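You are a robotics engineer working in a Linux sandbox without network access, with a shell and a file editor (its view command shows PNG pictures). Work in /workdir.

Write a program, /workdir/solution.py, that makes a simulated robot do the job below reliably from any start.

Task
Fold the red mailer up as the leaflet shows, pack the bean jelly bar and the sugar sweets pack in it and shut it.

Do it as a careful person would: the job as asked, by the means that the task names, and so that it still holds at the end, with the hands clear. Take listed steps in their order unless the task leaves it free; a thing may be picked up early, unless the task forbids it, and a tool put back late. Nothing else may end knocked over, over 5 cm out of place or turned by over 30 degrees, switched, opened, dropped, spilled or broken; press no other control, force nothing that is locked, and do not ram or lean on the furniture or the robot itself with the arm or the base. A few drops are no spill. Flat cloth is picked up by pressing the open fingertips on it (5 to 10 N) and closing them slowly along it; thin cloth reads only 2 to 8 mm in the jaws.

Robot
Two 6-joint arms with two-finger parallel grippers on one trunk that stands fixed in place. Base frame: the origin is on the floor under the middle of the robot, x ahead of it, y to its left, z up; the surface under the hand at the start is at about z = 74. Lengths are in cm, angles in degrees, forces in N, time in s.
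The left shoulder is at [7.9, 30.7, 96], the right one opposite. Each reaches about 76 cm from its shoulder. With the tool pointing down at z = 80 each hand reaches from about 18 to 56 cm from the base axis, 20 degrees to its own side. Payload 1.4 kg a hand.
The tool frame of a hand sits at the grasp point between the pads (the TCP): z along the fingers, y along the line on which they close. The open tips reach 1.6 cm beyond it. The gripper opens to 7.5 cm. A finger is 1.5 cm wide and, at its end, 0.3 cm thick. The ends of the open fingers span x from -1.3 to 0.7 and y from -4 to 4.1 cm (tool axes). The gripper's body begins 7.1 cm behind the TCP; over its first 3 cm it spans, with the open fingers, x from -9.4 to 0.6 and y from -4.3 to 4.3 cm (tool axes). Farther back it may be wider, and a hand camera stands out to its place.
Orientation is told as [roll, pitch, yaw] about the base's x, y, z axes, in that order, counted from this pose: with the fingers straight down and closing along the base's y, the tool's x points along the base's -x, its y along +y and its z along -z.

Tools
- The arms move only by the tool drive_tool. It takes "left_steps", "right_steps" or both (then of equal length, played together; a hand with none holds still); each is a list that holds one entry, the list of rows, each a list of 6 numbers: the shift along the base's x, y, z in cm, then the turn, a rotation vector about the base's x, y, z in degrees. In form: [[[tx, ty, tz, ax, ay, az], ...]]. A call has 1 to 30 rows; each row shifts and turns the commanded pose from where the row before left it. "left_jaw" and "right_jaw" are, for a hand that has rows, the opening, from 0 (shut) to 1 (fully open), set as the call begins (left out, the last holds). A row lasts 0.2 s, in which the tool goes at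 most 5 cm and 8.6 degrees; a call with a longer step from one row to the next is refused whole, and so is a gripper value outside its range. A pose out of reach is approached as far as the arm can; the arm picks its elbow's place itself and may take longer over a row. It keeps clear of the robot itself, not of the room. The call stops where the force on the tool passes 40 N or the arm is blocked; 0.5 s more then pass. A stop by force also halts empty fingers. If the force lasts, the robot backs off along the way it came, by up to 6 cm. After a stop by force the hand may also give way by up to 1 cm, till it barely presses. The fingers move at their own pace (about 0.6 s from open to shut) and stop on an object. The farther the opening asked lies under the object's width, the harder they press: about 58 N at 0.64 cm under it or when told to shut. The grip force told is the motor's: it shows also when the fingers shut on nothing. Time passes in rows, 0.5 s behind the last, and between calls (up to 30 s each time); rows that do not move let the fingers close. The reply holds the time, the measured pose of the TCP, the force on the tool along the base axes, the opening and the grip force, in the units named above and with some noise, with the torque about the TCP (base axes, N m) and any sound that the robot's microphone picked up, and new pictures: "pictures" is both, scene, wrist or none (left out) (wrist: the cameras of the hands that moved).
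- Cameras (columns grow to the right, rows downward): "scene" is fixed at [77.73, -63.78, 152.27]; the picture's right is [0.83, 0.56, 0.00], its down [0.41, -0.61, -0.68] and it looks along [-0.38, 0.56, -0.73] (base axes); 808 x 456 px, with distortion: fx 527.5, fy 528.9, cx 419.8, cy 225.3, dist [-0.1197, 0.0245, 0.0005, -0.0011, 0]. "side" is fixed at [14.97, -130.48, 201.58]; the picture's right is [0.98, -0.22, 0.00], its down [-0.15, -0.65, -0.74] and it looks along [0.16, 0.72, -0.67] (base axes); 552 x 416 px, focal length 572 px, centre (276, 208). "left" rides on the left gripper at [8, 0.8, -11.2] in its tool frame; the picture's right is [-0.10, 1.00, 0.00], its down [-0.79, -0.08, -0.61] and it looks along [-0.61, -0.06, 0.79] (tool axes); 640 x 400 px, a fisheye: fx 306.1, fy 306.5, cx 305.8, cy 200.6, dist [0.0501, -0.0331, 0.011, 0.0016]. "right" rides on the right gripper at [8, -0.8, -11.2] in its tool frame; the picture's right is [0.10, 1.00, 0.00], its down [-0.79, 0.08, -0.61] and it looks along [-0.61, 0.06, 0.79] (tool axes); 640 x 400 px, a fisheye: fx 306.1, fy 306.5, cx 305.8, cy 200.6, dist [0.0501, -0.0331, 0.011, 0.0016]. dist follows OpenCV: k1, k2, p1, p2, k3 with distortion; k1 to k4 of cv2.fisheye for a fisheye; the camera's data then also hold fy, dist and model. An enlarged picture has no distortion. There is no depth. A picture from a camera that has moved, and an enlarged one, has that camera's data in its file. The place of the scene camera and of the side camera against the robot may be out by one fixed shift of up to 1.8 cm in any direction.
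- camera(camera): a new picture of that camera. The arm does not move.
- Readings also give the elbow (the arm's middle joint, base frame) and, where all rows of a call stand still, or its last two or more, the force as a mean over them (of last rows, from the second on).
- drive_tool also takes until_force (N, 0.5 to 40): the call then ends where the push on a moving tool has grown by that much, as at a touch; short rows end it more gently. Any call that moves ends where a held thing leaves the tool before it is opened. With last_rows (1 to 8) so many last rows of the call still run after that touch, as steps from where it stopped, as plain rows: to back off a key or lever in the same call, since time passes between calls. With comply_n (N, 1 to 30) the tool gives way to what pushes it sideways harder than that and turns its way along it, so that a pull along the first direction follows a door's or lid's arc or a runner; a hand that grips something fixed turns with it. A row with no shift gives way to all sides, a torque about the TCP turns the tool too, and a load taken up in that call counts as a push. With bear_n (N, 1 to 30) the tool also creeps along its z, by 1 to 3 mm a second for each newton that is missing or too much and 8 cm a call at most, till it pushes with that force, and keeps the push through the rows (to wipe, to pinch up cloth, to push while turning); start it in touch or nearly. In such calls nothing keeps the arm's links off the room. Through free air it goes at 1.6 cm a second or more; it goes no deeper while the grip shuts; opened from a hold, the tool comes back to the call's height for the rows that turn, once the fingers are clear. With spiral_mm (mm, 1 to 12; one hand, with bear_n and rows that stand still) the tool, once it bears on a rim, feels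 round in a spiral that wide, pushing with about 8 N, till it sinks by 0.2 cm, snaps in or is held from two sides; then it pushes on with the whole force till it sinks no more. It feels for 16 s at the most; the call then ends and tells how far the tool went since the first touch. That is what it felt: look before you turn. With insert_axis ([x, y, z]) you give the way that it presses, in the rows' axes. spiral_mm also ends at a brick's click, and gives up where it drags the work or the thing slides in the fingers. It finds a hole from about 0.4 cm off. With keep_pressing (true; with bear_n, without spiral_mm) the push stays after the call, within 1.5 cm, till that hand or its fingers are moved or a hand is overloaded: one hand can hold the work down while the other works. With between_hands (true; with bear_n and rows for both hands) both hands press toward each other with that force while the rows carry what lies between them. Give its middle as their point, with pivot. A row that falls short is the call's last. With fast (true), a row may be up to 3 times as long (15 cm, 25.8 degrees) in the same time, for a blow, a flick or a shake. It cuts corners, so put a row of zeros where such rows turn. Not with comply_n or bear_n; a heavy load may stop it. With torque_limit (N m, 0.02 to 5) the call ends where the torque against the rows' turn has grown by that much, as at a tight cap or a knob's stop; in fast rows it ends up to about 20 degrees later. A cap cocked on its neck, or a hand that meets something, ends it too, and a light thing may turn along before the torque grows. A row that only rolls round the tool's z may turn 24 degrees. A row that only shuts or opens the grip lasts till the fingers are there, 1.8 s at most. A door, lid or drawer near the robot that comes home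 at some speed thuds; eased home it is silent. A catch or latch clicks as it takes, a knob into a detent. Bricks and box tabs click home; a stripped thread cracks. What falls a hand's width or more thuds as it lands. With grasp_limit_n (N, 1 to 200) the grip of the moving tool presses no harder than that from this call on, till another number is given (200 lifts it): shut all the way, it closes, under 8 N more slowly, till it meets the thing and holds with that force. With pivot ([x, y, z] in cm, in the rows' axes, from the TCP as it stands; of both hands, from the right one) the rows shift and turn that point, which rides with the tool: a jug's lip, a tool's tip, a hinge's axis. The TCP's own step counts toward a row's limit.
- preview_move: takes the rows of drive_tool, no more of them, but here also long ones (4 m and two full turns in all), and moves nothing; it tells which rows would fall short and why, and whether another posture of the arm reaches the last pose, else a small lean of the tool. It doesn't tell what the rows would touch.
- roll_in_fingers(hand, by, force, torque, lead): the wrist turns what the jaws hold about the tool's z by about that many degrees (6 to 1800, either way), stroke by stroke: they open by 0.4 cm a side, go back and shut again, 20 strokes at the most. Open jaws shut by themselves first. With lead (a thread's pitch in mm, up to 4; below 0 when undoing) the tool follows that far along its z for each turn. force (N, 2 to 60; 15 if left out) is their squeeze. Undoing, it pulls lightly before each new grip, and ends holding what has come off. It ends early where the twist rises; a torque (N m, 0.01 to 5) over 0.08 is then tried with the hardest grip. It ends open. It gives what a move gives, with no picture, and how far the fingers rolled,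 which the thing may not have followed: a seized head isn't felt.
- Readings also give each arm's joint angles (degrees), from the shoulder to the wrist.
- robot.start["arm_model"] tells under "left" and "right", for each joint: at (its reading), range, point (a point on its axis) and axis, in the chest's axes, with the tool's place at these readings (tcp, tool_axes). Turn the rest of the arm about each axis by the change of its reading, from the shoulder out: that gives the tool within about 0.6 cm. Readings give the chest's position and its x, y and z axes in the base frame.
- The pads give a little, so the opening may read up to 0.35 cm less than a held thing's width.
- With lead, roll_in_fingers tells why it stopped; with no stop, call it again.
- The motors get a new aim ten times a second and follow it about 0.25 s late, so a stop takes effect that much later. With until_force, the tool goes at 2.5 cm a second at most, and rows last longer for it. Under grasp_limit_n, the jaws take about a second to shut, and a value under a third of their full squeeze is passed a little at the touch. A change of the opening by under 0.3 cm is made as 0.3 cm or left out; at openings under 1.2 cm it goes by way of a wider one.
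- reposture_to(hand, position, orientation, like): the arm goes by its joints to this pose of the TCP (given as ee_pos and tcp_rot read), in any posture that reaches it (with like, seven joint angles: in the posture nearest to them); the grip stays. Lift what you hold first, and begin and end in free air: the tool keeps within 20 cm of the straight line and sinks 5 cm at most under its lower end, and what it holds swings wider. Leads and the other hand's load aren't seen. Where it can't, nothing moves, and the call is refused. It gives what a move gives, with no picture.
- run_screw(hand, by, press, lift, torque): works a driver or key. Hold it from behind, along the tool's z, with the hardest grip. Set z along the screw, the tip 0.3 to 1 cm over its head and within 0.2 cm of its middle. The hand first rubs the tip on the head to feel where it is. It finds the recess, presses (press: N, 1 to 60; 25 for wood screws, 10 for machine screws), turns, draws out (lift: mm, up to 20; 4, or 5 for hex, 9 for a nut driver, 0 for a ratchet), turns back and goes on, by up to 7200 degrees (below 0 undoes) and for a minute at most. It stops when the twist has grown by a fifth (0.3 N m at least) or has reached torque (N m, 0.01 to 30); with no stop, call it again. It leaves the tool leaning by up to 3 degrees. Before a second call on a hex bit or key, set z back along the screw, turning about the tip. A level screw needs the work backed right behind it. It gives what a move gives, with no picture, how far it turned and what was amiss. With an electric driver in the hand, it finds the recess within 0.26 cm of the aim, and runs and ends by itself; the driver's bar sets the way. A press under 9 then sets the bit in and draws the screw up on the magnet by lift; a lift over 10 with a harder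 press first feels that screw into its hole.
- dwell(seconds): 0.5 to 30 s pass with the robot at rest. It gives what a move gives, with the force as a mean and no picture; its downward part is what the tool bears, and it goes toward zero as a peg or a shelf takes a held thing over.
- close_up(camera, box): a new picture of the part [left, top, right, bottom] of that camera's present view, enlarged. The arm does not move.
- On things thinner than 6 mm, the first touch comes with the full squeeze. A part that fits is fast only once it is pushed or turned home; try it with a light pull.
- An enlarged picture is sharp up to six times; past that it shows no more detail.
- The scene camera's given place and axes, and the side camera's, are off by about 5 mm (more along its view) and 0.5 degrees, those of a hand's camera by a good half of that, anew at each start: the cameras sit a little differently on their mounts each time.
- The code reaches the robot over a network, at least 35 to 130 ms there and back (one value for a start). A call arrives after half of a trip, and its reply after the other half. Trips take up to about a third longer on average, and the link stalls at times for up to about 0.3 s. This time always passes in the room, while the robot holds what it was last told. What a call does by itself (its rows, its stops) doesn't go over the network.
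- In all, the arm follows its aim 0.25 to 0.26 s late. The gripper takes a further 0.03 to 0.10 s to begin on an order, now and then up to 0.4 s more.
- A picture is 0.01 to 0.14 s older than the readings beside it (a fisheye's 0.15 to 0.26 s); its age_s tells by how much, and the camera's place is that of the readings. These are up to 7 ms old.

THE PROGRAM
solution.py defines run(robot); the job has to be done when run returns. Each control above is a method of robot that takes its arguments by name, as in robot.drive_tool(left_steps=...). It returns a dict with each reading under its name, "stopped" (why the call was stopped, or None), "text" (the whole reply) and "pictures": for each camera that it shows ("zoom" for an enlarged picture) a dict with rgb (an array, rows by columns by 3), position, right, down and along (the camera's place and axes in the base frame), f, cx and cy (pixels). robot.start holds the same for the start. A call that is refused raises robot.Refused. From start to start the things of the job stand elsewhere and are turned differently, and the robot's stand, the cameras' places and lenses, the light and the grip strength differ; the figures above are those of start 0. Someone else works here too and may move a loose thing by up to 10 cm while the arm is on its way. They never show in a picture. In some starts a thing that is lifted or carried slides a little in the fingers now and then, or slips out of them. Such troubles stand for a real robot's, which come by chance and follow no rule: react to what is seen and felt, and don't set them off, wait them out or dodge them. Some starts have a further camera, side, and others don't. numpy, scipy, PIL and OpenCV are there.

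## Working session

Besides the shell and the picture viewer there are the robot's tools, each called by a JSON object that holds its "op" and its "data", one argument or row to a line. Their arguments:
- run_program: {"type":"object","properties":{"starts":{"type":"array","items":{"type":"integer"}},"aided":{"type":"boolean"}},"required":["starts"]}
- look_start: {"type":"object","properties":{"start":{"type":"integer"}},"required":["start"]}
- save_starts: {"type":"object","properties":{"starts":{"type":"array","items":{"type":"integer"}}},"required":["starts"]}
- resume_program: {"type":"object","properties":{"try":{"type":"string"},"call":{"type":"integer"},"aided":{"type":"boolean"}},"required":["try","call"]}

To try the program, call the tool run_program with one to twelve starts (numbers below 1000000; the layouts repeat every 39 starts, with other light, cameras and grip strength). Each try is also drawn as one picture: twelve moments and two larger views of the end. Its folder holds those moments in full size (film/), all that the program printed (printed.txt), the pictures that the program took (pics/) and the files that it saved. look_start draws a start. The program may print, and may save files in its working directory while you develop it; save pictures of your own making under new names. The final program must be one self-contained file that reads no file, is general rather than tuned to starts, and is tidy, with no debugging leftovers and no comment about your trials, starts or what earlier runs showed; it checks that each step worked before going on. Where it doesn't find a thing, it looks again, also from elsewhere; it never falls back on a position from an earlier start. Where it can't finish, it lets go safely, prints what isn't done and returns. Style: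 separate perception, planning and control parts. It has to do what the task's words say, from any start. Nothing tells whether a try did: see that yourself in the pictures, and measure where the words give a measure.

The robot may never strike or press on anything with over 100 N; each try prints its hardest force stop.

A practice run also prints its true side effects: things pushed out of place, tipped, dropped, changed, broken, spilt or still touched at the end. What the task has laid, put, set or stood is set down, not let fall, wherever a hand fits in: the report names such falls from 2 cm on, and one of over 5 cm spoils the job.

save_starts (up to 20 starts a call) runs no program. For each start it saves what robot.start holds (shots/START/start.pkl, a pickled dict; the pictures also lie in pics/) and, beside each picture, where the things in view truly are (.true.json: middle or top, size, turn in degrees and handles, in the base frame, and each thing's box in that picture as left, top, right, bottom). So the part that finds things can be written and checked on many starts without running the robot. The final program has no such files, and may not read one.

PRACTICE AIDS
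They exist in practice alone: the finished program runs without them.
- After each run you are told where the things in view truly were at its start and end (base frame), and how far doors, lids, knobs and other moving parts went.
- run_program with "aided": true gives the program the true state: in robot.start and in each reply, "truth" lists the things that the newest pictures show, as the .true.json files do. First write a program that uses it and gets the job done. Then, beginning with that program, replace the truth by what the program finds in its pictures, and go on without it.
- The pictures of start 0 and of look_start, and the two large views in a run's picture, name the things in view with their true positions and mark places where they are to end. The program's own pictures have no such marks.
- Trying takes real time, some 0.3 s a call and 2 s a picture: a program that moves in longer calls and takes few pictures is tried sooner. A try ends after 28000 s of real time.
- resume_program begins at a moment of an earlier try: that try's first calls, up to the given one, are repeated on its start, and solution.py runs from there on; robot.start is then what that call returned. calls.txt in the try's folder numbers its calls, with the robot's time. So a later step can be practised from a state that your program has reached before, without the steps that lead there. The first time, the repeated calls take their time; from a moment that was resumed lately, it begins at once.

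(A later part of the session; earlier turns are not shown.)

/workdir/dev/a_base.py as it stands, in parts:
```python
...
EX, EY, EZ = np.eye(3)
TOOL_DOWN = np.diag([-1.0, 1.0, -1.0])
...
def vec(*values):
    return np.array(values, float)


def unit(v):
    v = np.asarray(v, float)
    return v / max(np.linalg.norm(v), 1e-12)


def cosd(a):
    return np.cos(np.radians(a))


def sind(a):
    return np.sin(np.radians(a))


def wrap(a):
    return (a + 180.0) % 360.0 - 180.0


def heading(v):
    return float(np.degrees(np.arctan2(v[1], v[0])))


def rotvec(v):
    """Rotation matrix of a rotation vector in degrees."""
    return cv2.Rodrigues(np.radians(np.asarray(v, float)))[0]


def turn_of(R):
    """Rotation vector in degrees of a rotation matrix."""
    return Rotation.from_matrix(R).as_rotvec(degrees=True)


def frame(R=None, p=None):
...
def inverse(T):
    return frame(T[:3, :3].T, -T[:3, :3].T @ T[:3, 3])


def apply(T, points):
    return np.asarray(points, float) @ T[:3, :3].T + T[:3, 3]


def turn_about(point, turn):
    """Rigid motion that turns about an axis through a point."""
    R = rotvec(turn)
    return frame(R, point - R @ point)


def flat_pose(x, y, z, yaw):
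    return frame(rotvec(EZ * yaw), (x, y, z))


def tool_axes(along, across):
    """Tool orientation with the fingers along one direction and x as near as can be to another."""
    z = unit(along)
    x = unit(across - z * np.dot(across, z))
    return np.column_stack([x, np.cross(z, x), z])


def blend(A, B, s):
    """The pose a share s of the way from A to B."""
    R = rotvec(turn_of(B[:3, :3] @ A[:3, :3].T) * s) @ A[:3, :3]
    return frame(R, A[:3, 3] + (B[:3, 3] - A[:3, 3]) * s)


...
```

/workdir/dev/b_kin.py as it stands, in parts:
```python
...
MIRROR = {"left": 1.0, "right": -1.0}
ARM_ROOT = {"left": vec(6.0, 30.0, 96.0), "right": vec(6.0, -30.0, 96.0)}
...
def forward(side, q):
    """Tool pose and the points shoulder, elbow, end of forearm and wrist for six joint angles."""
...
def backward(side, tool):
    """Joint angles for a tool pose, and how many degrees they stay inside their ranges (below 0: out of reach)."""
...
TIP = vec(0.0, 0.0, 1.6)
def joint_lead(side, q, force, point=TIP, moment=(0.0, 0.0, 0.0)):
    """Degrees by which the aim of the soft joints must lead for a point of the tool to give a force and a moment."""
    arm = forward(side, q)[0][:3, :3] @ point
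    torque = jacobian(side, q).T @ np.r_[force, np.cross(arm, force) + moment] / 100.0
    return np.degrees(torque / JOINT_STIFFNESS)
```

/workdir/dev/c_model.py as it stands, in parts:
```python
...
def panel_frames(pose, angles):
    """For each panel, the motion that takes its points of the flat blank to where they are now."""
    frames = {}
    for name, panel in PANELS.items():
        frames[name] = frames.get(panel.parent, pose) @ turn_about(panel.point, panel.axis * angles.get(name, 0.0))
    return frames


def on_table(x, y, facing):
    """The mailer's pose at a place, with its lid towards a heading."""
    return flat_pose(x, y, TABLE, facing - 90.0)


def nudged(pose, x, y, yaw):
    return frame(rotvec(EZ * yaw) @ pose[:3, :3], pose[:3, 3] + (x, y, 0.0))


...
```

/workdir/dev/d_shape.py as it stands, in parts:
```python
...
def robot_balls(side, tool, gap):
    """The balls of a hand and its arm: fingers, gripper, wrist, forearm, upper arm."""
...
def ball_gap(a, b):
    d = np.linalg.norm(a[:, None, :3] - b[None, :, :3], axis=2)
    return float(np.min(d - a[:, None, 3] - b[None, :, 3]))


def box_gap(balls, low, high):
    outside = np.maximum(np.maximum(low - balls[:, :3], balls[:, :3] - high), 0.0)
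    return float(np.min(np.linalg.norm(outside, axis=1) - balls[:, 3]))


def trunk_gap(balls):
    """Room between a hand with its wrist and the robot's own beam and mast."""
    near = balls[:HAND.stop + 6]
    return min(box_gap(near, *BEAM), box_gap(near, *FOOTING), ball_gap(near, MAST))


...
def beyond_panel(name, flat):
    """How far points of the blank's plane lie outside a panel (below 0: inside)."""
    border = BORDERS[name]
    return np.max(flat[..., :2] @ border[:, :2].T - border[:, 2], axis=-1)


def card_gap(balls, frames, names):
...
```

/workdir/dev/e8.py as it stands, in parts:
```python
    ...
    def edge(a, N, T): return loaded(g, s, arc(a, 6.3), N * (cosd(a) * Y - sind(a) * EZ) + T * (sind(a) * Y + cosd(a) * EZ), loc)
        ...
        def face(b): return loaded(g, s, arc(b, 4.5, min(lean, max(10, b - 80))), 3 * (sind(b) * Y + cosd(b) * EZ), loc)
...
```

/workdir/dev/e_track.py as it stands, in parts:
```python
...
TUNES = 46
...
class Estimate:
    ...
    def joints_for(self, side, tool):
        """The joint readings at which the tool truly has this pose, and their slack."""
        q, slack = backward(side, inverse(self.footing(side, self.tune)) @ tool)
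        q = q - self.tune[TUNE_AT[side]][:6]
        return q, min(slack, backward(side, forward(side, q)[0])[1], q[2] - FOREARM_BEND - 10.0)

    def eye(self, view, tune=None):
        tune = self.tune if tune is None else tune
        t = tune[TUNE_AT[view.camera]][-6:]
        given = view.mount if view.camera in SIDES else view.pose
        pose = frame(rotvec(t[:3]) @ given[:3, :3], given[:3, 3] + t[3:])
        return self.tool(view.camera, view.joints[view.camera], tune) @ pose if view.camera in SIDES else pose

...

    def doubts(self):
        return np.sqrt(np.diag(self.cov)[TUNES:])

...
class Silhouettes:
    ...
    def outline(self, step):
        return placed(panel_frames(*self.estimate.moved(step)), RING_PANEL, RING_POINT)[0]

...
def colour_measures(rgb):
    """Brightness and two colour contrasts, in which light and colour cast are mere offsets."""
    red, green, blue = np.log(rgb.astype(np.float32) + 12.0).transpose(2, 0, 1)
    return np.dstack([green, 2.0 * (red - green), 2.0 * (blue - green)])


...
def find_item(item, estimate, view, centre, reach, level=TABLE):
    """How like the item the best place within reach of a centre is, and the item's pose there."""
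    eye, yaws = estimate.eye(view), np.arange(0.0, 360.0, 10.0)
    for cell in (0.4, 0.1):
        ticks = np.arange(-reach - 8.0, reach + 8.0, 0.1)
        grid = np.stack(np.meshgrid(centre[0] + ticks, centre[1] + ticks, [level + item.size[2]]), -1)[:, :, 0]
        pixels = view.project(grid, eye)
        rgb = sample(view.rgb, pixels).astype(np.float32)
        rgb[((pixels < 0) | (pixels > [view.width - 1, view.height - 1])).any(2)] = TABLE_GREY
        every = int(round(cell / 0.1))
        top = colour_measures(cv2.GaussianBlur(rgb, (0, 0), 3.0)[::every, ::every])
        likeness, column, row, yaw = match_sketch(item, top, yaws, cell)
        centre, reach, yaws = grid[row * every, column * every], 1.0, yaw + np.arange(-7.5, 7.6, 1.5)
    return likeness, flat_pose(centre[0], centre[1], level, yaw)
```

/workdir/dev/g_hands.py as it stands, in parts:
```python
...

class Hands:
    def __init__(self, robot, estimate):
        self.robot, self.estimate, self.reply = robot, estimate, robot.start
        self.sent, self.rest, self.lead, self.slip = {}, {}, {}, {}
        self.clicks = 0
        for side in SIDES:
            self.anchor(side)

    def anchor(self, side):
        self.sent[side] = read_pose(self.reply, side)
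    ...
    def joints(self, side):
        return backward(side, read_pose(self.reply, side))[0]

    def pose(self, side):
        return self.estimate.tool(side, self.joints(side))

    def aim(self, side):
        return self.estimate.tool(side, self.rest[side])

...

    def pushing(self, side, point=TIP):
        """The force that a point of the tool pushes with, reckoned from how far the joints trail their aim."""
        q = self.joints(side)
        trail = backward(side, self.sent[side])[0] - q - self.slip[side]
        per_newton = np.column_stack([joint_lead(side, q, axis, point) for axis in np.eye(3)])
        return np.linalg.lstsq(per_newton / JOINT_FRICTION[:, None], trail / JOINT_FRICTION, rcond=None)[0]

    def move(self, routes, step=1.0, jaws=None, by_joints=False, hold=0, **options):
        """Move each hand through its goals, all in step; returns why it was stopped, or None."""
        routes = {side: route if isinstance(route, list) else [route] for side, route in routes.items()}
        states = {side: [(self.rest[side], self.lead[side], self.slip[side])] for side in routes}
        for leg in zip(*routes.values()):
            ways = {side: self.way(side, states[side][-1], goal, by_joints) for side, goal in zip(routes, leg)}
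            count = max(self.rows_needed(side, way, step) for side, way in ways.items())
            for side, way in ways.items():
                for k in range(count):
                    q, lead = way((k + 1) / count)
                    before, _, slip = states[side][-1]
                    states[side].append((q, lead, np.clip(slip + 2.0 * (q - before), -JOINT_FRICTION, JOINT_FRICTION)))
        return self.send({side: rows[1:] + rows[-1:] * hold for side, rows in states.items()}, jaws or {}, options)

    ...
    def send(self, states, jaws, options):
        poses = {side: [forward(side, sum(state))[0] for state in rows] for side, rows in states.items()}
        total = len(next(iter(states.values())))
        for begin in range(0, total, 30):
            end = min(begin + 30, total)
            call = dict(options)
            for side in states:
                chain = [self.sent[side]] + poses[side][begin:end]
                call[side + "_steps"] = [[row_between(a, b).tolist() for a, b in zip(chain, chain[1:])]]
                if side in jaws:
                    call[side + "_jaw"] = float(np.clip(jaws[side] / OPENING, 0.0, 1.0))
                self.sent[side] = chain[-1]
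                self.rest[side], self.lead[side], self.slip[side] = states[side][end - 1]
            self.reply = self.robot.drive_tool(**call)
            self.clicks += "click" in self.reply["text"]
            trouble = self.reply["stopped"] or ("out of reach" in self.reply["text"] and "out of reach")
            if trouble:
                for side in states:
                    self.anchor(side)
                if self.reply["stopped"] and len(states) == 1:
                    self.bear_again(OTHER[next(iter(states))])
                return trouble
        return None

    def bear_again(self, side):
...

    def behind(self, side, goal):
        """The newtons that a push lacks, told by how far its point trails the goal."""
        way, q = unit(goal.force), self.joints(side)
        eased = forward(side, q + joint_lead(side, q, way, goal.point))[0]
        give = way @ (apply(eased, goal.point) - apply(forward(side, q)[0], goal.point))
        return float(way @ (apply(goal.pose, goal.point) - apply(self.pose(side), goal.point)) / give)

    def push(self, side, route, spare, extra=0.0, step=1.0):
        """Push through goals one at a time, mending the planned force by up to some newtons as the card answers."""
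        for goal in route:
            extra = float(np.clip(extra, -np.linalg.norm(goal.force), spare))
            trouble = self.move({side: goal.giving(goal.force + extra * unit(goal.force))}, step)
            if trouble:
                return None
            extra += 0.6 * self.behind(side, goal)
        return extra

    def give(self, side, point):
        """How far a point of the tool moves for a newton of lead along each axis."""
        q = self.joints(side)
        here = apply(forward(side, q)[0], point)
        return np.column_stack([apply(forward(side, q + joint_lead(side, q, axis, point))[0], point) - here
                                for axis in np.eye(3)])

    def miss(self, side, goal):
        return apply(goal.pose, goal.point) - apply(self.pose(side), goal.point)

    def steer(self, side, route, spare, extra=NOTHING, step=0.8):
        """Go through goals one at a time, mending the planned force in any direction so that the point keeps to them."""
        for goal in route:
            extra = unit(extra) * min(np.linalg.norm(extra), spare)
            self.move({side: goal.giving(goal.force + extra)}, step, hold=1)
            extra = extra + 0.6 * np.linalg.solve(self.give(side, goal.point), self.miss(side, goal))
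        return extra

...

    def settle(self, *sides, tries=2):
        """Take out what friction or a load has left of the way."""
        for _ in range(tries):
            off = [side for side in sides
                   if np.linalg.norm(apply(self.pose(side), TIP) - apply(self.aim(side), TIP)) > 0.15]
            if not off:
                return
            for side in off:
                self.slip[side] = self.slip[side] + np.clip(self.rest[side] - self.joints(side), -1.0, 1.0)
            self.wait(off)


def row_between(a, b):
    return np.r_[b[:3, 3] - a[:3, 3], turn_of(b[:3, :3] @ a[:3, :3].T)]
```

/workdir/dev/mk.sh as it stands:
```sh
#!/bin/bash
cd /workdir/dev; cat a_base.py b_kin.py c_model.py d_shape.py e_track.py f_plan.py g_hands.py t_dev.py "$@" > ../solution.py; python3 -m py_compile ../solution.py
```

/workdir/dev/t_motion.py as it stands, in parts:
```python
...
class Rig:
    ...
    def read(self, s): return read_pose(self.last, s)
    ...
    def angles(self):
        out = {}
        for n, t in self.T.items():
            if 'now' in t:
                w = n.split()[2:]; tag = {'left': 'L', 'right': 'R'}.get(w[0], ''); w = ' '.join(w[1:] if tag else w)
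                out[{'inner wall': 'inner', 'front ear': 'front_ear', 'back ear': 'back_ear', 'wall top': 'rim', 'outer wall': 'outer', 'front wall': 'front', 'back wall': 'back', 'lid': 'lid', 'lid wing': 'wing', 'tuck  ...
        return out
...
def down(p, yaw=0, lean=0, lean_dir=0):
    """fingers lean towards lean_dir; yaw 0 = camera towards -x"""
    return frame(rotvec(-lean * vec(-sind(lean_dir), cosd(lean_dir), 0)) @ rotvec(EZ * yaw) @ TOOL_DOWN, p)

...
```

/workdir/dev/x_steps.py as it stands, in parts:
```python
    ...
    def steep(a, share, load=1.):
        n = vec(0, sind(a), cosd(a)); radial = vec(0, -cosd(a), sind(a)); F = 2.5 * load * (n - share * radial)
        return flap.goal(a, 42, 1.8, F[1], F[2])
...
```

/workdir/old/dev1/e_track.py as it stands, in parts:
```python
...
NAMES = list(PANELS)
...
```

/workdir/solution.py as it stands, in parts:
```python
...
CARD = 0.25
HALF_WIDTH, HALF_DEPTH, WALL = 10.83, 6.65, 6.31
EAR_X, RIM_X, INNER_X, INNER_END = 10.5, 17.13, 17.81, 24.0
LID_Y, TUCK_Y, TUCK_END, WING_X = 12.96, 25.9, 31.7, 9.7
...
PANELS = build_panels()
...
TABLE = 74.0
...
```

```bash
cd /workdir/dev; cat > f_plan.py <<'E'


# ----------------------------------------------------------------------------
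# Planning: goals and routes. They are written for the right hand in the
# mailer's frame and mirrored for the left one. Moments are in N cm.
# ----------------------------------------------------------------------------
WANTED_ROOM = 2.5
OPENING = 7.5
GRASP = vec(0.0, 0.0, 0.0)
BALL, BALL_RADIUS = vec(0.0, 0.0, 1.15), 0.45
NOTHING = (0.0, 0.0, 0.0)
FRONTWARD = (0.0, -1.0, 0.0)
SPRING_BACK = 21.0
CREASE_SET = (0.0, 20.0, 34.0, 100.0, 170.0), (0.0, 5.0, 14.0, 54.0, 90.0)
YIELD = {"front": 44.0, "back": 44.0, "lid": 40.0, "tuck": 38.0, "side": 22.0, "wing": 13.0, "ear": 12.0}
OTHER = {"left": "right", "right": "left"}
TAG = {"left": "L", "right": "R"}

TURNING_SPOT, PIVOT, TURNING_ROOM = vec(36.5, 0.0, TABLE + CARD), vec(0.0, 5.7, CARD), 63.5
BLANK_POSE = on_table(37.5, -5.0, 55.0)
LOWERING_POSE = on_table(33.0, -9.0, 35.0)
BENDING_POSE = on_table(36.0, 0.0, -55.0)
TRAY_POSE = on_table(39.0, 0.0, 0.0)
SHUTTING_POSE = on_table(39.0, -2.0, 30.0)


class Goal:
    """A true pose of the tool, and the force and moment that a point of the tool is to give there."""

    def __init__(self, pose, force=NOTHING, point=TIP, moment=NOTHING):
        self.pose, self.point = pose, point
        self.force, self.moment = np.asarray(force, float), np.asarray(moment, float)

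    def shifted(self, shift):
        return Goal(frame(None, shift) @ self.pose, point=self.point)

    def raised(self, height):
        return self.shifted(height * EZ)

    def drawn_back(self, distance):
        return self.shifted(-distance * self.pose[:3, 2])

    def giving(self, force=NOTHING, moment=NOTHING, point=None):
        return Goal(self.pose, force, self.point if point is None else point, moment)

    def from_behind(self, distance):
        return [self.drawn_back(distance), self]


class Stage:
    """The frame of the mailer or of one of its panels, with x towards one hand's own side."""

    def __init__(self, pose, side):
        self.sign = -MIRROR[side]
        self.axes, self.origin = pose[:3, :3] * [self.sign, 1.0, 1.0], pose[:3, 3]

    def goal(self, place, along, camera, point=TIP, force=NOTHING):
        """The goal that brings a point of the tool to a place, with its fingers and its camera in given directions."""
        R = tool_axes(self.axes @ along, self.axes @ camera)
        point = point * [1.0, self.sign, 1.0]
        return Goal(frame(R, self.origin + self.axes @ place - R @ point), self.axes @ force, point)


def hovering(side, place, yaw, lean=0.0, towards=0.0):
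    """The left hand at a place, turned, and with its fingers leaning towards a heading; mirrored for the right."""
    m = MIRROR[side]
    R = rotvec(lean * vec(sind(m * towards), -cosd(m * towards), 0.0)) @ rotvec(m * yaw * EZ) @ TOOL_DOWN
    return Goal(frame(R, vec(*place) * (1.0, m, 1.0)))


def parked(side):
    return hovering(side, (30.0, 32.0, 97.0), -50.0, 22.0, -60.0)


def tuning_views(side):
    return [hovering(side, *view) for view in (
        ((28, 14, 90), -30), ((35, 8, 87), -100, 20, -90), ((42, 10, 88), -75, 35, -10),
        ((38, 2, 86), 20, 30, -60), ((30, 5, 85), 30, 10, 60), ((30, 20, 86), -40, 25, -120))]


def lookouts(side):
    return [hovering(side, *view) for view in (
        ((46, 36, 100), 10, 25, 10), ((48, 22, 102), -10, 30, 0), ((33, 44, 98), 20), ((38, 16, 104), -20))]


class Room:
    """What one arm has to keep clear of: the table, the mailer, other things, the trunk and the other arm."""

    def __init__(self, estimate, side, gap, other, obstacles):
        self.side, self.gap, self.other, self.obstacles = side, gap, other, obstacles
        self.estimate, self.frames = estimate, estimate.frames()

    def at(self, tool):
        balls = robot_balls(self.side, tool, self.gap)
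        return min(card_gap(balls, self.frames, PANELS), trunk_gap(balls), ball_gap(balls, self.other) / 2,
                   np.min(balls[:, 2] - balls[:, 3]) - TABLE, self.estimate.joints_for(self.side, tool)[1] / 2 + 1.0,
                   *(box_gap(balls, low, high) for low, high in self.obstacles))

    def shortfall(self, poses, worst):
        """By how much a way along joint paths comes nearer to things than is wanted, or than its ends are."""
        q = [backward(self.side, pose)[0] for pose in poses]
        path = [forward(self.side, a + (b - a) * s)[0] for a, b in zip(q, q[1:])
                for s in np.linspace(0, 1, 3 + int(np.abs(b - a).max() / 5))]
        ends = [(self.at(pose), pose[:3, 3]) for pose in (poses[0], poses[-1])]
        short = 0.0
        for tool in path:
            wanted = min(WANTED_ROOM, *(room + 0.25 * np.linalg.norm(tool[:3, 3] - p) for room, p in ends))
            short = max(short, wanted - self.at(tool))
            if short >= worst:
                break
        return short

    def way(self, start, goal):
        random = np.random.default_rng(0)
        best, least = [], self.shortfall([start, goal.pose], np.inf)
        for attempt in range(150):
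            if least < 0.2 + 0.005 * attempt:
                break
            shares = [random.uniform(0.2, 0.8)] if attempt % 3 == 0 else random.uniform((0, 0.6), (0.4, 1))
            vias = []
            for share in shares:
                via = blend(blend(start, goal.pose, share), parked(self.side).pose, random.uniform(0, 1) ** 2)
                shift = random.normal((0.0, MIRROR[self.side], 1.5), 1.0) * (1.5 + attempt / 40)
                vias.append(frame(None, shift) @ via)
            short = self.shortfall([start, *vias, goal.pose], least)
            if short < least:
                best, least = vias, short
        return [Goal(via) for via in best] + [goal]


def slack_of(estimate, side, goals):
    return min(estimate.joints_for(side, goal.pose)[1] for goal in goals)


def pose_error(pose, target):
    """How far, and by how many degrees, a pose on the table is off a target."""
    return np.linalg.norm(pose[:2, 3] - target[:2, 3]), abs(wrap(heading(pose[:3, 0]) - heading(target[:3, 0])))


# -- the things to pack
def in_the_way(item, pose, blank):
    """Whether an item lies where the blank is going to be drawn, turned and folded."""
    points = item.outline(pose)
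    if np.min(np.hypot(points[:, 0] - 38.5, points[:, 1])) < 32.0:
        return True
    centres = drag_centres(blank)
    return any(np.min(beyond_panel(name, apply(inverse(blank), points - centre + centres[0]))) < 2.0
               for centre in centres for name in NAMES)


def spot_aside(item, side, blank):
    """A place for an item, lengthwise before a shoulder and clear of the blank."""
    spots = [flat_pose(x, y * MIRROR[side], TABLE, 0.0) for y in (40.0, 44.0, 48.0) for x in (44.0, 50.0, 39.0, 55.0)]
    return next((spot for spot in spots if not in_the_way(item, spot, blank)), spots[-1])


def item_grip(pose, side, lean):
    return Stage(pose, side).goal((0.0, 0.0, 0.45), (-lean, 0.0, -1.0), EX)


def best_grip(estimate, side, pose, most):
    """The item's pose, or its pose turned end for end, and the lean at which it is reached best; None if too far."""
    grips = [(turned, lean) for turned in (pose, nudged(pose, 0.0, 0.0, 180.0)) for lean in np.arange(0.0, most, 0.15)]
    slacks = [slack_of(estimate, side, item_grip(turned, side, lean).from_behind(5.0)) for turned, lean in grips]
    best = max(range(len(grips)), key=lambda k: min(slacks[k], 12.0) - grips[k][1])
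    return grips[best] if slacks[best] > 5.0 else None


def rake_route(estimate, side, item, pose):
    """The open fingertips set down behind an item that is too far to grip, and draw it nearer."""
    centre, across = pose[:3, 3], pose[:3, 1]
    inward = across * np.sign(across @ (ARM_ROOT[side] - centre))
    routes = []
    for lean in (0.3, 0.5, 0.7, 0.9, 1.1):
        R = tool_axes(-lean * inward - EZ, inward)
        behind = centre - inward * (item.size[1] / 2 + 1.3 + 1.6 * lean) + 0.7 * EZ
        goal = Goal(frame(R, behind - R @ TIP))
        routes.append([goal.shifted(4.0 * EZ + 2.0 * inward), goal.raised(2.0), goal,
                       goal.shifted(10.0 * inward).giving(1.5 * inward), goal.shifted(9.0 * inward),
                       goal.shifted(9.0 * inward + 5.0 * EZ)])
    return max(routes, key=lambda route: min(slack_of(estimate, side, route), 8.0))


def bed_in_tray(pose, item):
    """Where an item is laid. The bar goes under the upright lid, so its hand leans forward."""
    y, tilt = (3.5, 22.0) if item is BAR else (-1.6, 4.0)
    return pose @ frame(None, (0.0, y, CARD)) @ turn_about(vec(0.0, -item.size[1] / 2, 0.0), EX * tilt)


def packing_route(pose, side, item, lean):
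    """Low beside the tray, up, over its side wall, and down to just above the item's bed."""
    goal, stage = item_grip(bed_in_tray(pose, item), side, lean), Stage(pose, side)
    forward_by = 2.5 if item is BAR else 0.5
    return [goal.shifted(stage.axes @ (x, -forward_by, z)) for x, z in ((22.0, 1.5), (21.0, 7.6), (0.0, 7.6))] + [
        goal.raised(0.6)]


# -- the flat blank
def drag_centres(pose):
    """The way of the blank's pivot to the turning spot; it first comes nearer, away from what stands behind it."""
    start = apply(pose, PIVOT)
    nearer = start - EX * np.clip(apply(pose, OUTLINE)[:, 0].max() - TURNING_ROOM, 0.0, 20.0)
    return [*np.linspace(start, nearer, 3, endpoint=False), *np.linspace(nearer, TURNING_SPOT, 6)]


def drag_stroke(pose):
    """Places of the blank's pivot and turns about it for the next stroke towards its working pose."""
    start, end = apply(pose, PIVOT), apply(BLANK_POSE, PIVOT)
    turn = wrap(heading(BLANK_POSE[:3, 0]) - heading(pose[:3, 0]))
    turn += np.clip(2.0 * turn, -7.0, 7.0)
    shares = np.linspace(0.0, 1.0, 9)
    if abs(turn) > 25.0 and np.linalg.norm(start - TURNING_SPOT) > 3.0:
        return drag_centres(pose), 0.0 * shares
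    if abs(turn) > 62.0:
        return list(np.linspace(start, TURNING_SPOT, 9)), np.sign(turn) * 60.0 * (shares - 0.5)
    return [start + (end - start) * max(2.0 * s - 1.0, 0.0) for s in shares], turn * (shares - 0.5)


def drag_route(estimate, side, centres, turns):
    """Shut fingertips press on the blank beside its pivot and take it along."""
    spots = [centre + 11.3 * MIRROR[side] * (rotvec(EZ * turn) @ EY) for centre, turn in zip(centres, turns)]
    pulls = [2.4 * unit(b - a) for a, b in zip(spots, spots[1:])]
    routes = []
    for lean in (0.3, 0.5, 0.7):
        goals = [Stage(flat_pose(*spot, -90.0), side).goal(NOTHING, (-lean, lean - 0.2, -1.0), (0.8, -0.6, 0.0))
                 for spot in spots]
        routes.append([goals[0], goals[0].giving(-5.0 * EZ)]
                      + [goal.giving(pull - 5.0 * EZ) for goal, pull in zip(goals, pulls[:1] + pulls)])
    return max(routes, key=lambda route: min(slack_of(estimate, side, route), 10.0))


# -- creases
def set_after(angle):
    """The angle that a crease springs back to from a bend."""
    return float(np.interp(angle, *CREASE_SET))


def strain(angle, rest):
    """The share of its yield moment that a crease gives at an angle."""
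    bend = max(float(np.interp(rest, *CREASE_SET[::-1])), rest + 20.0)
    return float(np.clip((angle - rest) / (bend - rest), 0.0, 1.0))


def named(side, name):
    """The true name of a panel that the right hand's plans name so."""
    return name[:-1] + {"L": "R", "R": "L"}[name[-1]] if side == "left" and name[-1] in "LR" else name


def own_frames(side, angles, **changes):
    """The panels in the mailer's frame as the right hand's plans see them."""
    return panel_frames(np.eye(4), {**{named(side, name): angle for name, angle in angles.items()}, **changes})


class Flap:
    """A flap that is taken up by its free edge with the outer pad of the open hand."""

    def __init__(self, stage, hinge, outward, length, strength, camera, gap):
        self.stage, self.hinge, self.outward, self.camera = stage, vec(*hinge), outward, camera
        self.length, self.load, self.gap = length, strength / length, gap

    def goal(self, angle, lean, depth=0.0, inward=0.0, upward=0.0, short=0.0):
        """The pad on the edge with its tip a depth below it, or the tip on the face once the flap is steep."""
        along = -sind(lean) * self.outward - cosd(lean) * EZ
        radial = cosd(angle) * self.outward + sind(angle) * EZ
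        place = self.hinge + self.length * radial + depth * (along if angle + lean < 90 else -radial)
        pad = TIP + EY * self.gap / 2 * np.sign(np.cross(along, self.camera) @ self.outward)
        return self.stage.goal(place + short * self.outward, along, self.camera, pad,
                               upward * EZ - inward * self.outward)

    def bent(self, angle, rest):
        return self.load * np.clip((angle - rest) / SPRING_BACK, 0.0, 1.0) + 0.3

    def pushed(self, angle, lean, depth, across, along):
        """A goal with forces across the flap and along it towards its crease."""
        return self.goal(angle, lean, depth, along * cosd(angle) + across * sind(angle),
                         across * cosd(angle) - along * sind(angle))

    def catch(self, squeeze, lean):
        """Press on the table and slide against the flat edge."""
        return [self.goal(0, lean, 0, 0, -6, 1.2), self.goal(0, lean, 0, 2, -6), self.goal(0, lean, 0, squeeze + 1, -5)]

    def lift(self, squeeze, lean, top):
        """Take the edge up by friction, pushing along the card all the way."""
        return [self.pushed(a, lean, 0, self.bent(a, 0.0), squeeze * np.interp(a, (30.0, 60.0), (1.0, 0.5)))
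                for a in np.linspace(0.0, top, 8)]

    def scoop(self, rest, top):
        """Set the tip under a raised edge and push the flap up to an angle."""
        depth = float(np.clip(self.length * sind(rest) - 0.2, 0.0, 1.8))

        def lean(a):
            return np.interp(a, (25.0, 70.0), (15.0, 45.0))
        route = [self.goal(rest, lean(rest), depth, short=3.0), self.goal(rest, lean(rest), depth)]
        for a in np.linspace(rest, top, 2 + int((top - rest) / 9))[1:]:
            slope = max(lean(a), 90.0 - a) if a + lean(a) < 90 else 90.0 - a
            push = self.bent(a, rest) * self.length / (self.length - depth)
            route.append(self.goal(a, lean(a), np.interp(a, (35.0, 55.0), (depth, 1.8)),
                                   push * cosd(slope) + 1.0 * (a < 45), push * sind(slope)))
        return route

    def leaned_on(self, angle, load=1.0):
        """The tip on a flap that is past upright, pushing so that the card does not slide on the table."""
        return self.pushed(angle, 42.0, 1.8, 2.5 * load, 2.5 * load * min(1.0, np.tan(np.radians(165.0 - angle))))


class Push:
    """The shut fingertips take a flap round its crease, pressing on a spot of its outer face."""

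    def __init__(self, hinge, spot, strength, keys, touched=None):
        """Keys are rows of (angle, lean in x, lean in y, bearing of the hand's camera)."""
        self.hinge, self.spot, self.keys, self.touched = hinge, vec(*spot, 0.0), np.array(keys), touched or hinge
        panel = PANELS[hinge]
        self.force = strength / np.linalg.norm(np.cross(self.spot - panel.point, panel.axis))

    def goal(self, pose, side, angles, angle, load=0.0):
        flap = own_frames(side, angles, **{self.hinge: angle})[self.touched]
        x, y, bearing = (np.interp(angle, self.keys[:, 0], self.keys[:, k]) for k in (1, 2, 3))
        along = vec(x, y, -1.0)
        overhang = np.tan(np.arcsin(np.clip(-unit(along) @ flap[:3, 2], 0.0, 0.7)))
        place = apply(flap, self.spot - (BALL_RADIUS + 2.3 * overhang) * EZ)
        return Stage(pose, side).goal(place, along, (sind(bearing), -cosd(bearing), 0.0), BALL,
                                      load * self.force * flap[:3, 2])


# -- holds that keep the mailer in place
def hold_on_back_wall(pose, side):
    return Stage(pose, side).goal((4.0, 12.0, CARD), (-0.8, -0.68, -1.0), (1.0, -0.14, 0.0))


def hold_on_floor(pose, side):
    return Stage(pose, side).goal((4.15, -0.8, CARD), (-0.15, 0.42, -1.0), (-0.36, -0.93, 0.0))


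def hold_at_ears(pose, side, out):
    """The fingertips on the floor with the ends of both ears between them."""
    return Stage(pose, side).goal((EAR_X + out, 0.5, CARD), (0.0, 0.62, -1.0), FRONTWARD, TIP + 0.5 * EX)


def hold_behind(pose, side):
    """The fingertips on the table as a stop behind the back wall."""
    return Stage(pose, side).goal((3.0, HALF_DEPTH + 0.8, 0.0), (-0.8, -0.35, -1.0), EX)


# -- front wall, back wall and ears
EAR_PUSH = {
    "front": Push("front_earR", (14.9, -9.8), YIELD["ear"],
                  [(-15, -0.1, 0.35, -62), (70, -0.7, 0.31, -48), (156, -1.04, -0.05, -55)]),
    "back": Push("back_earR", (14.9, 9.8), YIELD["ear"],
                 [(-15, -0.9, -0.07, -33), (70, -1.0, 0.1, -62), (156, -1.0, 0.65, -80)])}
WALL_PUSH = {
    "front": Push("front", (9.0, -11.6), 16.0, [(40, -0.5, 0.35, 90), (100, -0.5, 0.2, 90)]),
    "back": Push("back", (12.8, 17.0), 14.0, [(40, -0.9, -0.07, -33), (100, -0.9, 0.1, -45)], "wingR")}


def floor_flap(pose, side):
    return Flap(Stage(pose, side), (2.6, HALF_DEPTH, 0.0), -EY, HALF_DEPTH + LID_Y, YIELD["back"], -EX, OPENING)


def front_grip(pose, side, floor, front, load=0.0):
    """The grip on the front wall. Under load it bears the back crease on the table while the front one bends."""
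    wall = panel_frames(pose, {"floor": floor, "front": front})["front"]
    goal = Stage(wall, side).goal((3.2, -10.9, CARD / 2), EY, EX, GRASP)
    foot = apply(inverse(goal.pose) @ pose, PANELS["back"].point)
    return goal.giving(-load * YIELD["front"] / (2 * HALF_DEPTH * cosd(min(floor, 60.0))) * EZ, point=foot)


def lowering_route(pose, side, floor, front):
    """The raised floor is brought down by its front wall, which stays upright, so that the lid comes up."""
    lifted = frame(None, 0.4 * EZ) @ pose
    route = [front_grip(blend(lifted, frame(None, 0.4 * EZ) @ LOWERING_POSE, s), side, floor + (52.0 - floor) * s, front)
             for s in (0.0, 0.25, 0.5, 0.75, 1.0)]
    return route + [front_grip(LOWERING_POSE, side, 52.0 * (1.0 - s), max(10.0 + 80.0 * s, front), 1.0)
                    for s in (0.1, 0.25, 0.5, 0.75, 1.0)]


def sliding_route(start, end, side, front, load):
    return [front_grip(blend(start, end, s), side, 0.0, front, load) for s in (0.25, 0.5, 0.75, 1.0)]


# -- side walls
def side_flap(pose, side):
    return Flap(Stage(pose, side), (HALF_WIDTH, -1.0, 0.0), EX, INNER_END - HALF_WIDTH, YIELD["side"], FRONTWARD, 3.6)


def curling_route(pose, side):
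    """From the lifted edge the pad bends the inner wall up a little more, then lets it down."""
    pad = TIP - EY * side_flap(pose, side).gap / 2
    return [Stage(pose, side).goal((x, -1.0, z), (-sind(lean), 0.0, -cosd(lean)), FRONTWARD, pad, force)
            for x, z, lean, force in ((22.0, 5.2, 18.0, (-5.5, 0.0, -2.5)), (20.8, 5.8, 24.0, (-4.5, 0.0, -3.0)),
                                      (23.0, 4.5, 30.0, NOTHING), (25.3, 2.5, 35.0, NOTHING))]


def under_side(pose, side, x, z, force=NOTHING):
    """The outer fingertip at a place under the side flap, the hand leaning far out."""
    return Stage(pose, side).goal((x, -1.0, z), (-1.15, 0.15, -1.0), FRONTWARD, TIP - EY * OPENING / 2, force)


def raise_side(pose, side, outer, load):
    flap = panel_frames(np.eye(4), {"outerR": outer, "rimR": 28.0})
    x, _, z = apply(flap["innerR"], (INNER_X + 1.4, 0.0, 0.0))
    return under_side(pose, side, x, z, 2.8 * load * flap["outerR"][:3, 2])


def roll_over(pose, side, outer, rim, inner, reach, lean, force=NOTHING, gap=OPENING):
    """The inner fingertip turns the inner wall over while the other finger comes to back the outer wall."""
    frames = panel_frames(np.eye(4), {"outerR": outer, "rimR": rim, "innerR": inner})
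    spot = apply(frames["innerR"], (INNER_X + reach, -1.0, 0.0))
    thickness = np.interp(outer + rim + inner, (150.0, 200.0), (0.3, 0.0))
    corner = 0.5 * np.interp(outer + rim + inner, (100.0, 150.0, 210.0, 260.0), (0.0, 1.0, 1.0, 0.0))
    point = TIP + vec(corner, gap / 2 + thickness, 0.0)
    return Stage(pose, side).goal(spot, (-sind(lean), 0.55, -cosd(lean)), FRONTWARD, point, force)


def rolling_route(pose, side, outer, rim, inner):
    """The side is pushed upright, then its inner wall is bent level over the tray."""
    route = [roll_over(pose, side, max(a, outer), rim + b, inner + b / 3, 4.3, lean, (-push, 0.0, 0.0))
             for a, b, lean, push in ((0, 0, 45, 0.5), (60, 4, 45, 1.0), (75, 6, 45, 1.2), (85, 8, 40, 1.2))]
    return route + [roll_over(pose, side, a, max(b, rim + 8.0), max(c, inner + 3.0), 2.6, lean, force)
                    for a, b, c, lean, force in ((86, 0, 0, 30, (-1.3, 0.0, -1.5)), (90, 45, 11, 15, (-1.5, 0.0, -4.0)),
                                                 (90, 68, 13, 5, (-1.0, 0.0, -4.5)))]


def straddle(pose, side, z, gap=0.9, down=0.0):
    """The fingers on both sides of a side wall, the outer one along its face, with their tips at a height."""
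    place = (HALF_WIDTH + CARD / 2 - gap / 2, -0.3, z)
    return Stage(pose, side).goal(place, (0.0, 0.55, -1.0), FRONTWARD, TIP + 0.5 * EX, -down * EZ)


# -- the lid
WING_PUSH = Push("wingR", (13.7, 19.6), YIELD["wing"],
                 [(-15, -2.0, -0.05, -47), (80, -1.5, 0.3, -27), (168, -0.3, 1.67, -41)])
TUCK_PUSH = Push("tuck", (1.0, TUCK_Y + 3.5), YIELD["tuck"], [(30, -0.25, 0.4, 35), (108, -0.37, 1.2, 70)])
PINCH = 4.7


def tuck_grip(pose, side, angles, load=0.0, **changes):
    """The grip on the tuck flap. Under load it bends the flap's crease and bears down through the lid."""
    tuck = panel_frames(pose, {**angles, **changes})["tuck"]
    goal = Stage(tuck, side).goal((3.0, TUCK_END - 2.0, CARD / 2), (-0.6, -1.0, 0.0), EX, GRASP)
    crease = apply(inverse(goal.pose) @ tuck, (0.0, TUCK_Y, CARD / 2))
    return goal.giving(pose[:3, :3] @ vec(0.0, 1.2, -4.0) * load, 30.0 * load * pose[:3, 0], crease)


def tuck_force(flap, tuck, reach, tuck_moment, lid_moment):
    """The force on a spot of the tuck flap that loads its crease and the lid's as told."""
    across, lid = tuck_moment / reach, TUCK_Y - LID_Y
    along = (lid_moment - across * (reach + lid * cosd(tuck))) / (lid * sind(tuck))
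    return across * flap[:3, 2] + along * flap[:3, 1]


def on_tuck_face(pose, side, angles, lid, tuck, lid_load):
    """The shut fingertips on the tuck flap draw the lid down."""
    flap = panel_frames(pose, {**angles, "lid": lid, "tuck": tuck})["tuck"]
    force = tuck_force(flap, tuck, 3.5, YIELD["tuck"] * strain(tuck, angles["tuck"]), lid_load * YIELD["lid"])
    return TUCK_PUSH.goal(pose, side, {**angles, "lid": lid}, tuck).giving(force)


def on_tuck_edge(pose, side, angles, lid, tuck, load):
    """The flank of the shut fingers on the tuck flap's edge bends it and leaves the lid as it is."""
    flap = own_frames(side, angles, lid=lid, tuck=tuck)["tuck"]
    return Stage(pose, side).goal(apply(flap, (-2.0, TUCK_END, 0.0)), (-0.25, -0.05, -1.0), EX, vec(0.0, -0.55, 0.1),
                                  tuck_force(flap, tuck, TUCK_END - TUCK_Y, 26.0 * load, 0.0))


def pinch_tuck(pose, side, angles, lid, tuck, load):
    """The lower fingertip holds the tuck flap in, with the upper one over the lid."""
    flap, lean = own_frames(side, angles, lid=lid, tuck=tuck)["tuck"], max(lid, 56.0) - 31.0
    force = tuck_force(flap, tuck, 4.0, 26.0 * load, max(lid - angles["lid"], 0.0))
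    return Stage(pose, side).goal(apply(flap, (-2.0, TUCK_Y + 4.0, 0.0)), (-0.08, sind(lean), -cosd(lean)), EX,
                                  TIP + EY * PINCH / 2, force)


def on_lid(pose, side, angles, lid, y, down):
    """The upper fingertip presses the lid home while the lower one swings out over the front wall."""
    lean = np.interp(lid, (70.0, 80.0, 90.0), (39.0, 16.0, 4.0))
    return Stage(pose, side).goal(apply(own_frames(side, angles, lid=lid)["lid"], (-2.0, y, 0.0)),
                                  (-0.08, sind(lean), -cosd(lean)), EX, TIP - EY * PINCH / 2,
                                  (0.0, 1.5 * (lid < 80), -down))
E
python3 - <<'E'
s=open('g_hands.py').read()
s=s.replace('''class Hands:
    def __init__(self, robot, estimate):''','''class Mishap(Exception):
    """A move went wrong; its step may be tried again."""


class GiveUp(Exception):
    """A step cannot be done."""


def row_between(a, b):
    return np.r_[b[:3, 3] - a[:3, 3], turn_of(b[:3, :3] @ a[:3, :3].T)]


class Hands:
    def __init__(self, robot, estimate):''')
s=s[:s.rindex('\n\ndef row_between')]
a=s.index('    def pushing(');b=s.index('    def move(')
s=s[:a]+s[b:]
s=s.replace('''"""Move each hand through its goals, all in step; returns why it was stopped, or None."""''','''"""Move each hand through its goals, all in step, by so many cm a row."""''')
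s=s.replace("        return self.send({side: rows[1:] + rows[-1:] * hold","        self.send({side: rows[1:] + rows[-1:] * hold")
s=s.replace('''                return trouble
        return None
''','''                raise Mishap(trouble)
''')
s=s.replace('''    def push(self, side, route, spare, extra=0.0, step=1.0):
        """Push through goals one at a time, mending the planned force by up to some newtons as the card answers."""
        for goal in route:
            extra = float(np.clip(extra, -np.linalg.norm(goal.force), spare))
            trouble = self.move({side: goal.giving(goal.force + extra * unit(goal.force))}, step)
            if trouble:
                return None
            extra += 0.6 * self.behind(side, goal)
        return extra
''','''    def push(self, side, route, spare):
        """Push through goals one at a time, mending the planned force by up to some newtons as the card answers."""
        extra = 0.0
        for goal in route:
            extra = float(np.clip(extra, -np.linalg.norm(goal.force), spare))
            self.move({side: goal.giving(goal.force + extra * unit(goal.force))})
            extra += 0.6 * self.behind(side, goal)
''')
a=s.index('    def behind(');b=s.index('    def push(')
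s=s[:a]+'''    def give(self, side, point):
        """How far a point of the tool moves for a newton of lead along each axis."""
        q = self.joints(side)
        here = apply(forward(side, q)[0], point)
        return np.column_stack([apply(forward(side, q + joint_lead(side, q, axis, point))[0], point) - here
                                for axis in np.eye(3)])

    def miss(self, side, goal):
        return apply(goal.pose, goal.point) - apply(self.pose(side), goal.point)

    def behind(self, side, goal):
        """The newtons that a push lacks, told by how far its point trails the goal."""
        way = unit(goal.force)
        return float(way @ self.miss(side, goal) / (way @ self.give(side, goal.point) @ way))

'''+s[b:]
a=s.rindex('    def give(');b=s.index('    def settle(')
s=s[:a]+'''    def steer(self, side, route, spare):
        """Go through goals one at a time, mending the planned force in any direction to keep the point on them."""
        extra = np.zeros(3)
        for goal in route:
            extra = unit(extra) * min(np.linalg.norm(extra), spare)
            self.move({side: goal.giving(goal.force + extra)}, 0.8, hold=1)
            extra = extra + 0.6 * np.linalg.solve(self.give(side, goal.point), self.miss(side, goal))

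    def travel(self, side, goal, gap=None, obstacles=()):
        """Go through free air to a goal, round whatever is in the way."""
        gap = self.gap(side) if gap is None else gap
        room = Room(self.estimate, side, max(gap, self.gap(side)), self.balls(OTHER[side]), obstacles)
        self.move({side: room.way(self.aim(side), goal)}, 4.0, {side: gap}, by_joints=True, hold=1)

    def wait(self, sides, rows=2, jaws=None, **options):
        states = {side: [(self.rest[side], self.lead[side], self.slip[side])] * rows for side in sides}
        self.send(states, jaws or {}, options)

    def dwell(self, seconds):
        for begun in range(0, seconds, 30):
            self.reply = self.robot.dwell(seconds=min(30, seconds - begun))

    def grip(self, side, force, rows=3):
        self.wait([side], rows, {side: 0.0}, grasp_limit_n=force)

    def open(self, side, gap):
        self.wait([side], 3, {side: gap}, grasp_limit_n=200)

    def ease(self, side):
        """Take the lead off a hand and return where it stands."""
        here = Goal(self.pose(side))
        self.move({side: here})
        return here

'''+s[b:]
open('g_hands.py','w').write(s)
s=open('e_track.py').read()
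s=s.replace('''    def doubts(self):''','''    def forget(self, index, doubt):
        self.cov[TUNES + index, :] = self.cov[:, TUNES + index] = 0.0
        self.cov[TUNES + index, TUNES + index] = doubt ** 2

    def expect(self, doubt, **angles):
        """Take some panels to stand at new angles, give or take a doubt."""
        for name, angle in angles.items():
            self.angles[name] = angle
            self.forget(3 + NAMES.index(name), doubt)

    def expect_at(self, pose, shift, yaw):
        self.pose = pose
        for index, doubt in enumerate((shift, shift, yaw)):
            self.forget(index, doubt)

    def doubts(self):''')
s=s.replace('''        ticks = np.arange(-reach - 8.0, reach + 8.0, 0.1)
''','''        fine = cell / 2
        ticks = np.arange(-reach - 8.0, reach + 8.0, fine)
''').replace('''        every = int(round(cell / 0.1))
        top = colour_measures(cv2.GaussianBlur(rgb, (0, 0), 3.0)[::every, ::every])
''','''        top = colour_measures(cv2.GaussianBlur(rgb, (0, 0), 0.3 / fine)[::2, ::2])
''').replace('grid[row * every, column * every]','grid[2 * row, 2 * column]')
open('e_track.py','w').write(s)
E
grep -n "mean\|dwell" /workdir/runs/065_start0/calls.txt | head -3; tail -22 g_hands.py
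```

```text
89:89 190.4 s dwell
90:90 221.0 s dwell
91:91 251.6 s dwell
    def grip(self, side, force, rows=3):
        self.wait([side], rows, {side: 0.0}, grasp_limit_n=force)

    def open(self, side, gap):
        self.wait([side], 3, {side: gap}, grasp_limit_n=200)

    def ease(self, side):
        """Take the lead off a hand and return where it stands."""
        here = Goal(self.pose(side))
        self.move({side: here})
        return here

    def settle(self, *sides, tries=2):
        """Take out what friction or a load has left of the way."""
        for _ in range(tries):
            off = [side for side in sides
                   if np.linalg.norm(apply(self.pose(side), TIP) - apply(self.aim(side), TIP)) > 0.15]
            if not off:
                return
            for side in off:
                self.slip[side] = self.slip[side] + np.clip(self.rest[side] - self.joints(side), -1.0, 1.0)
            self.wait(off)
```

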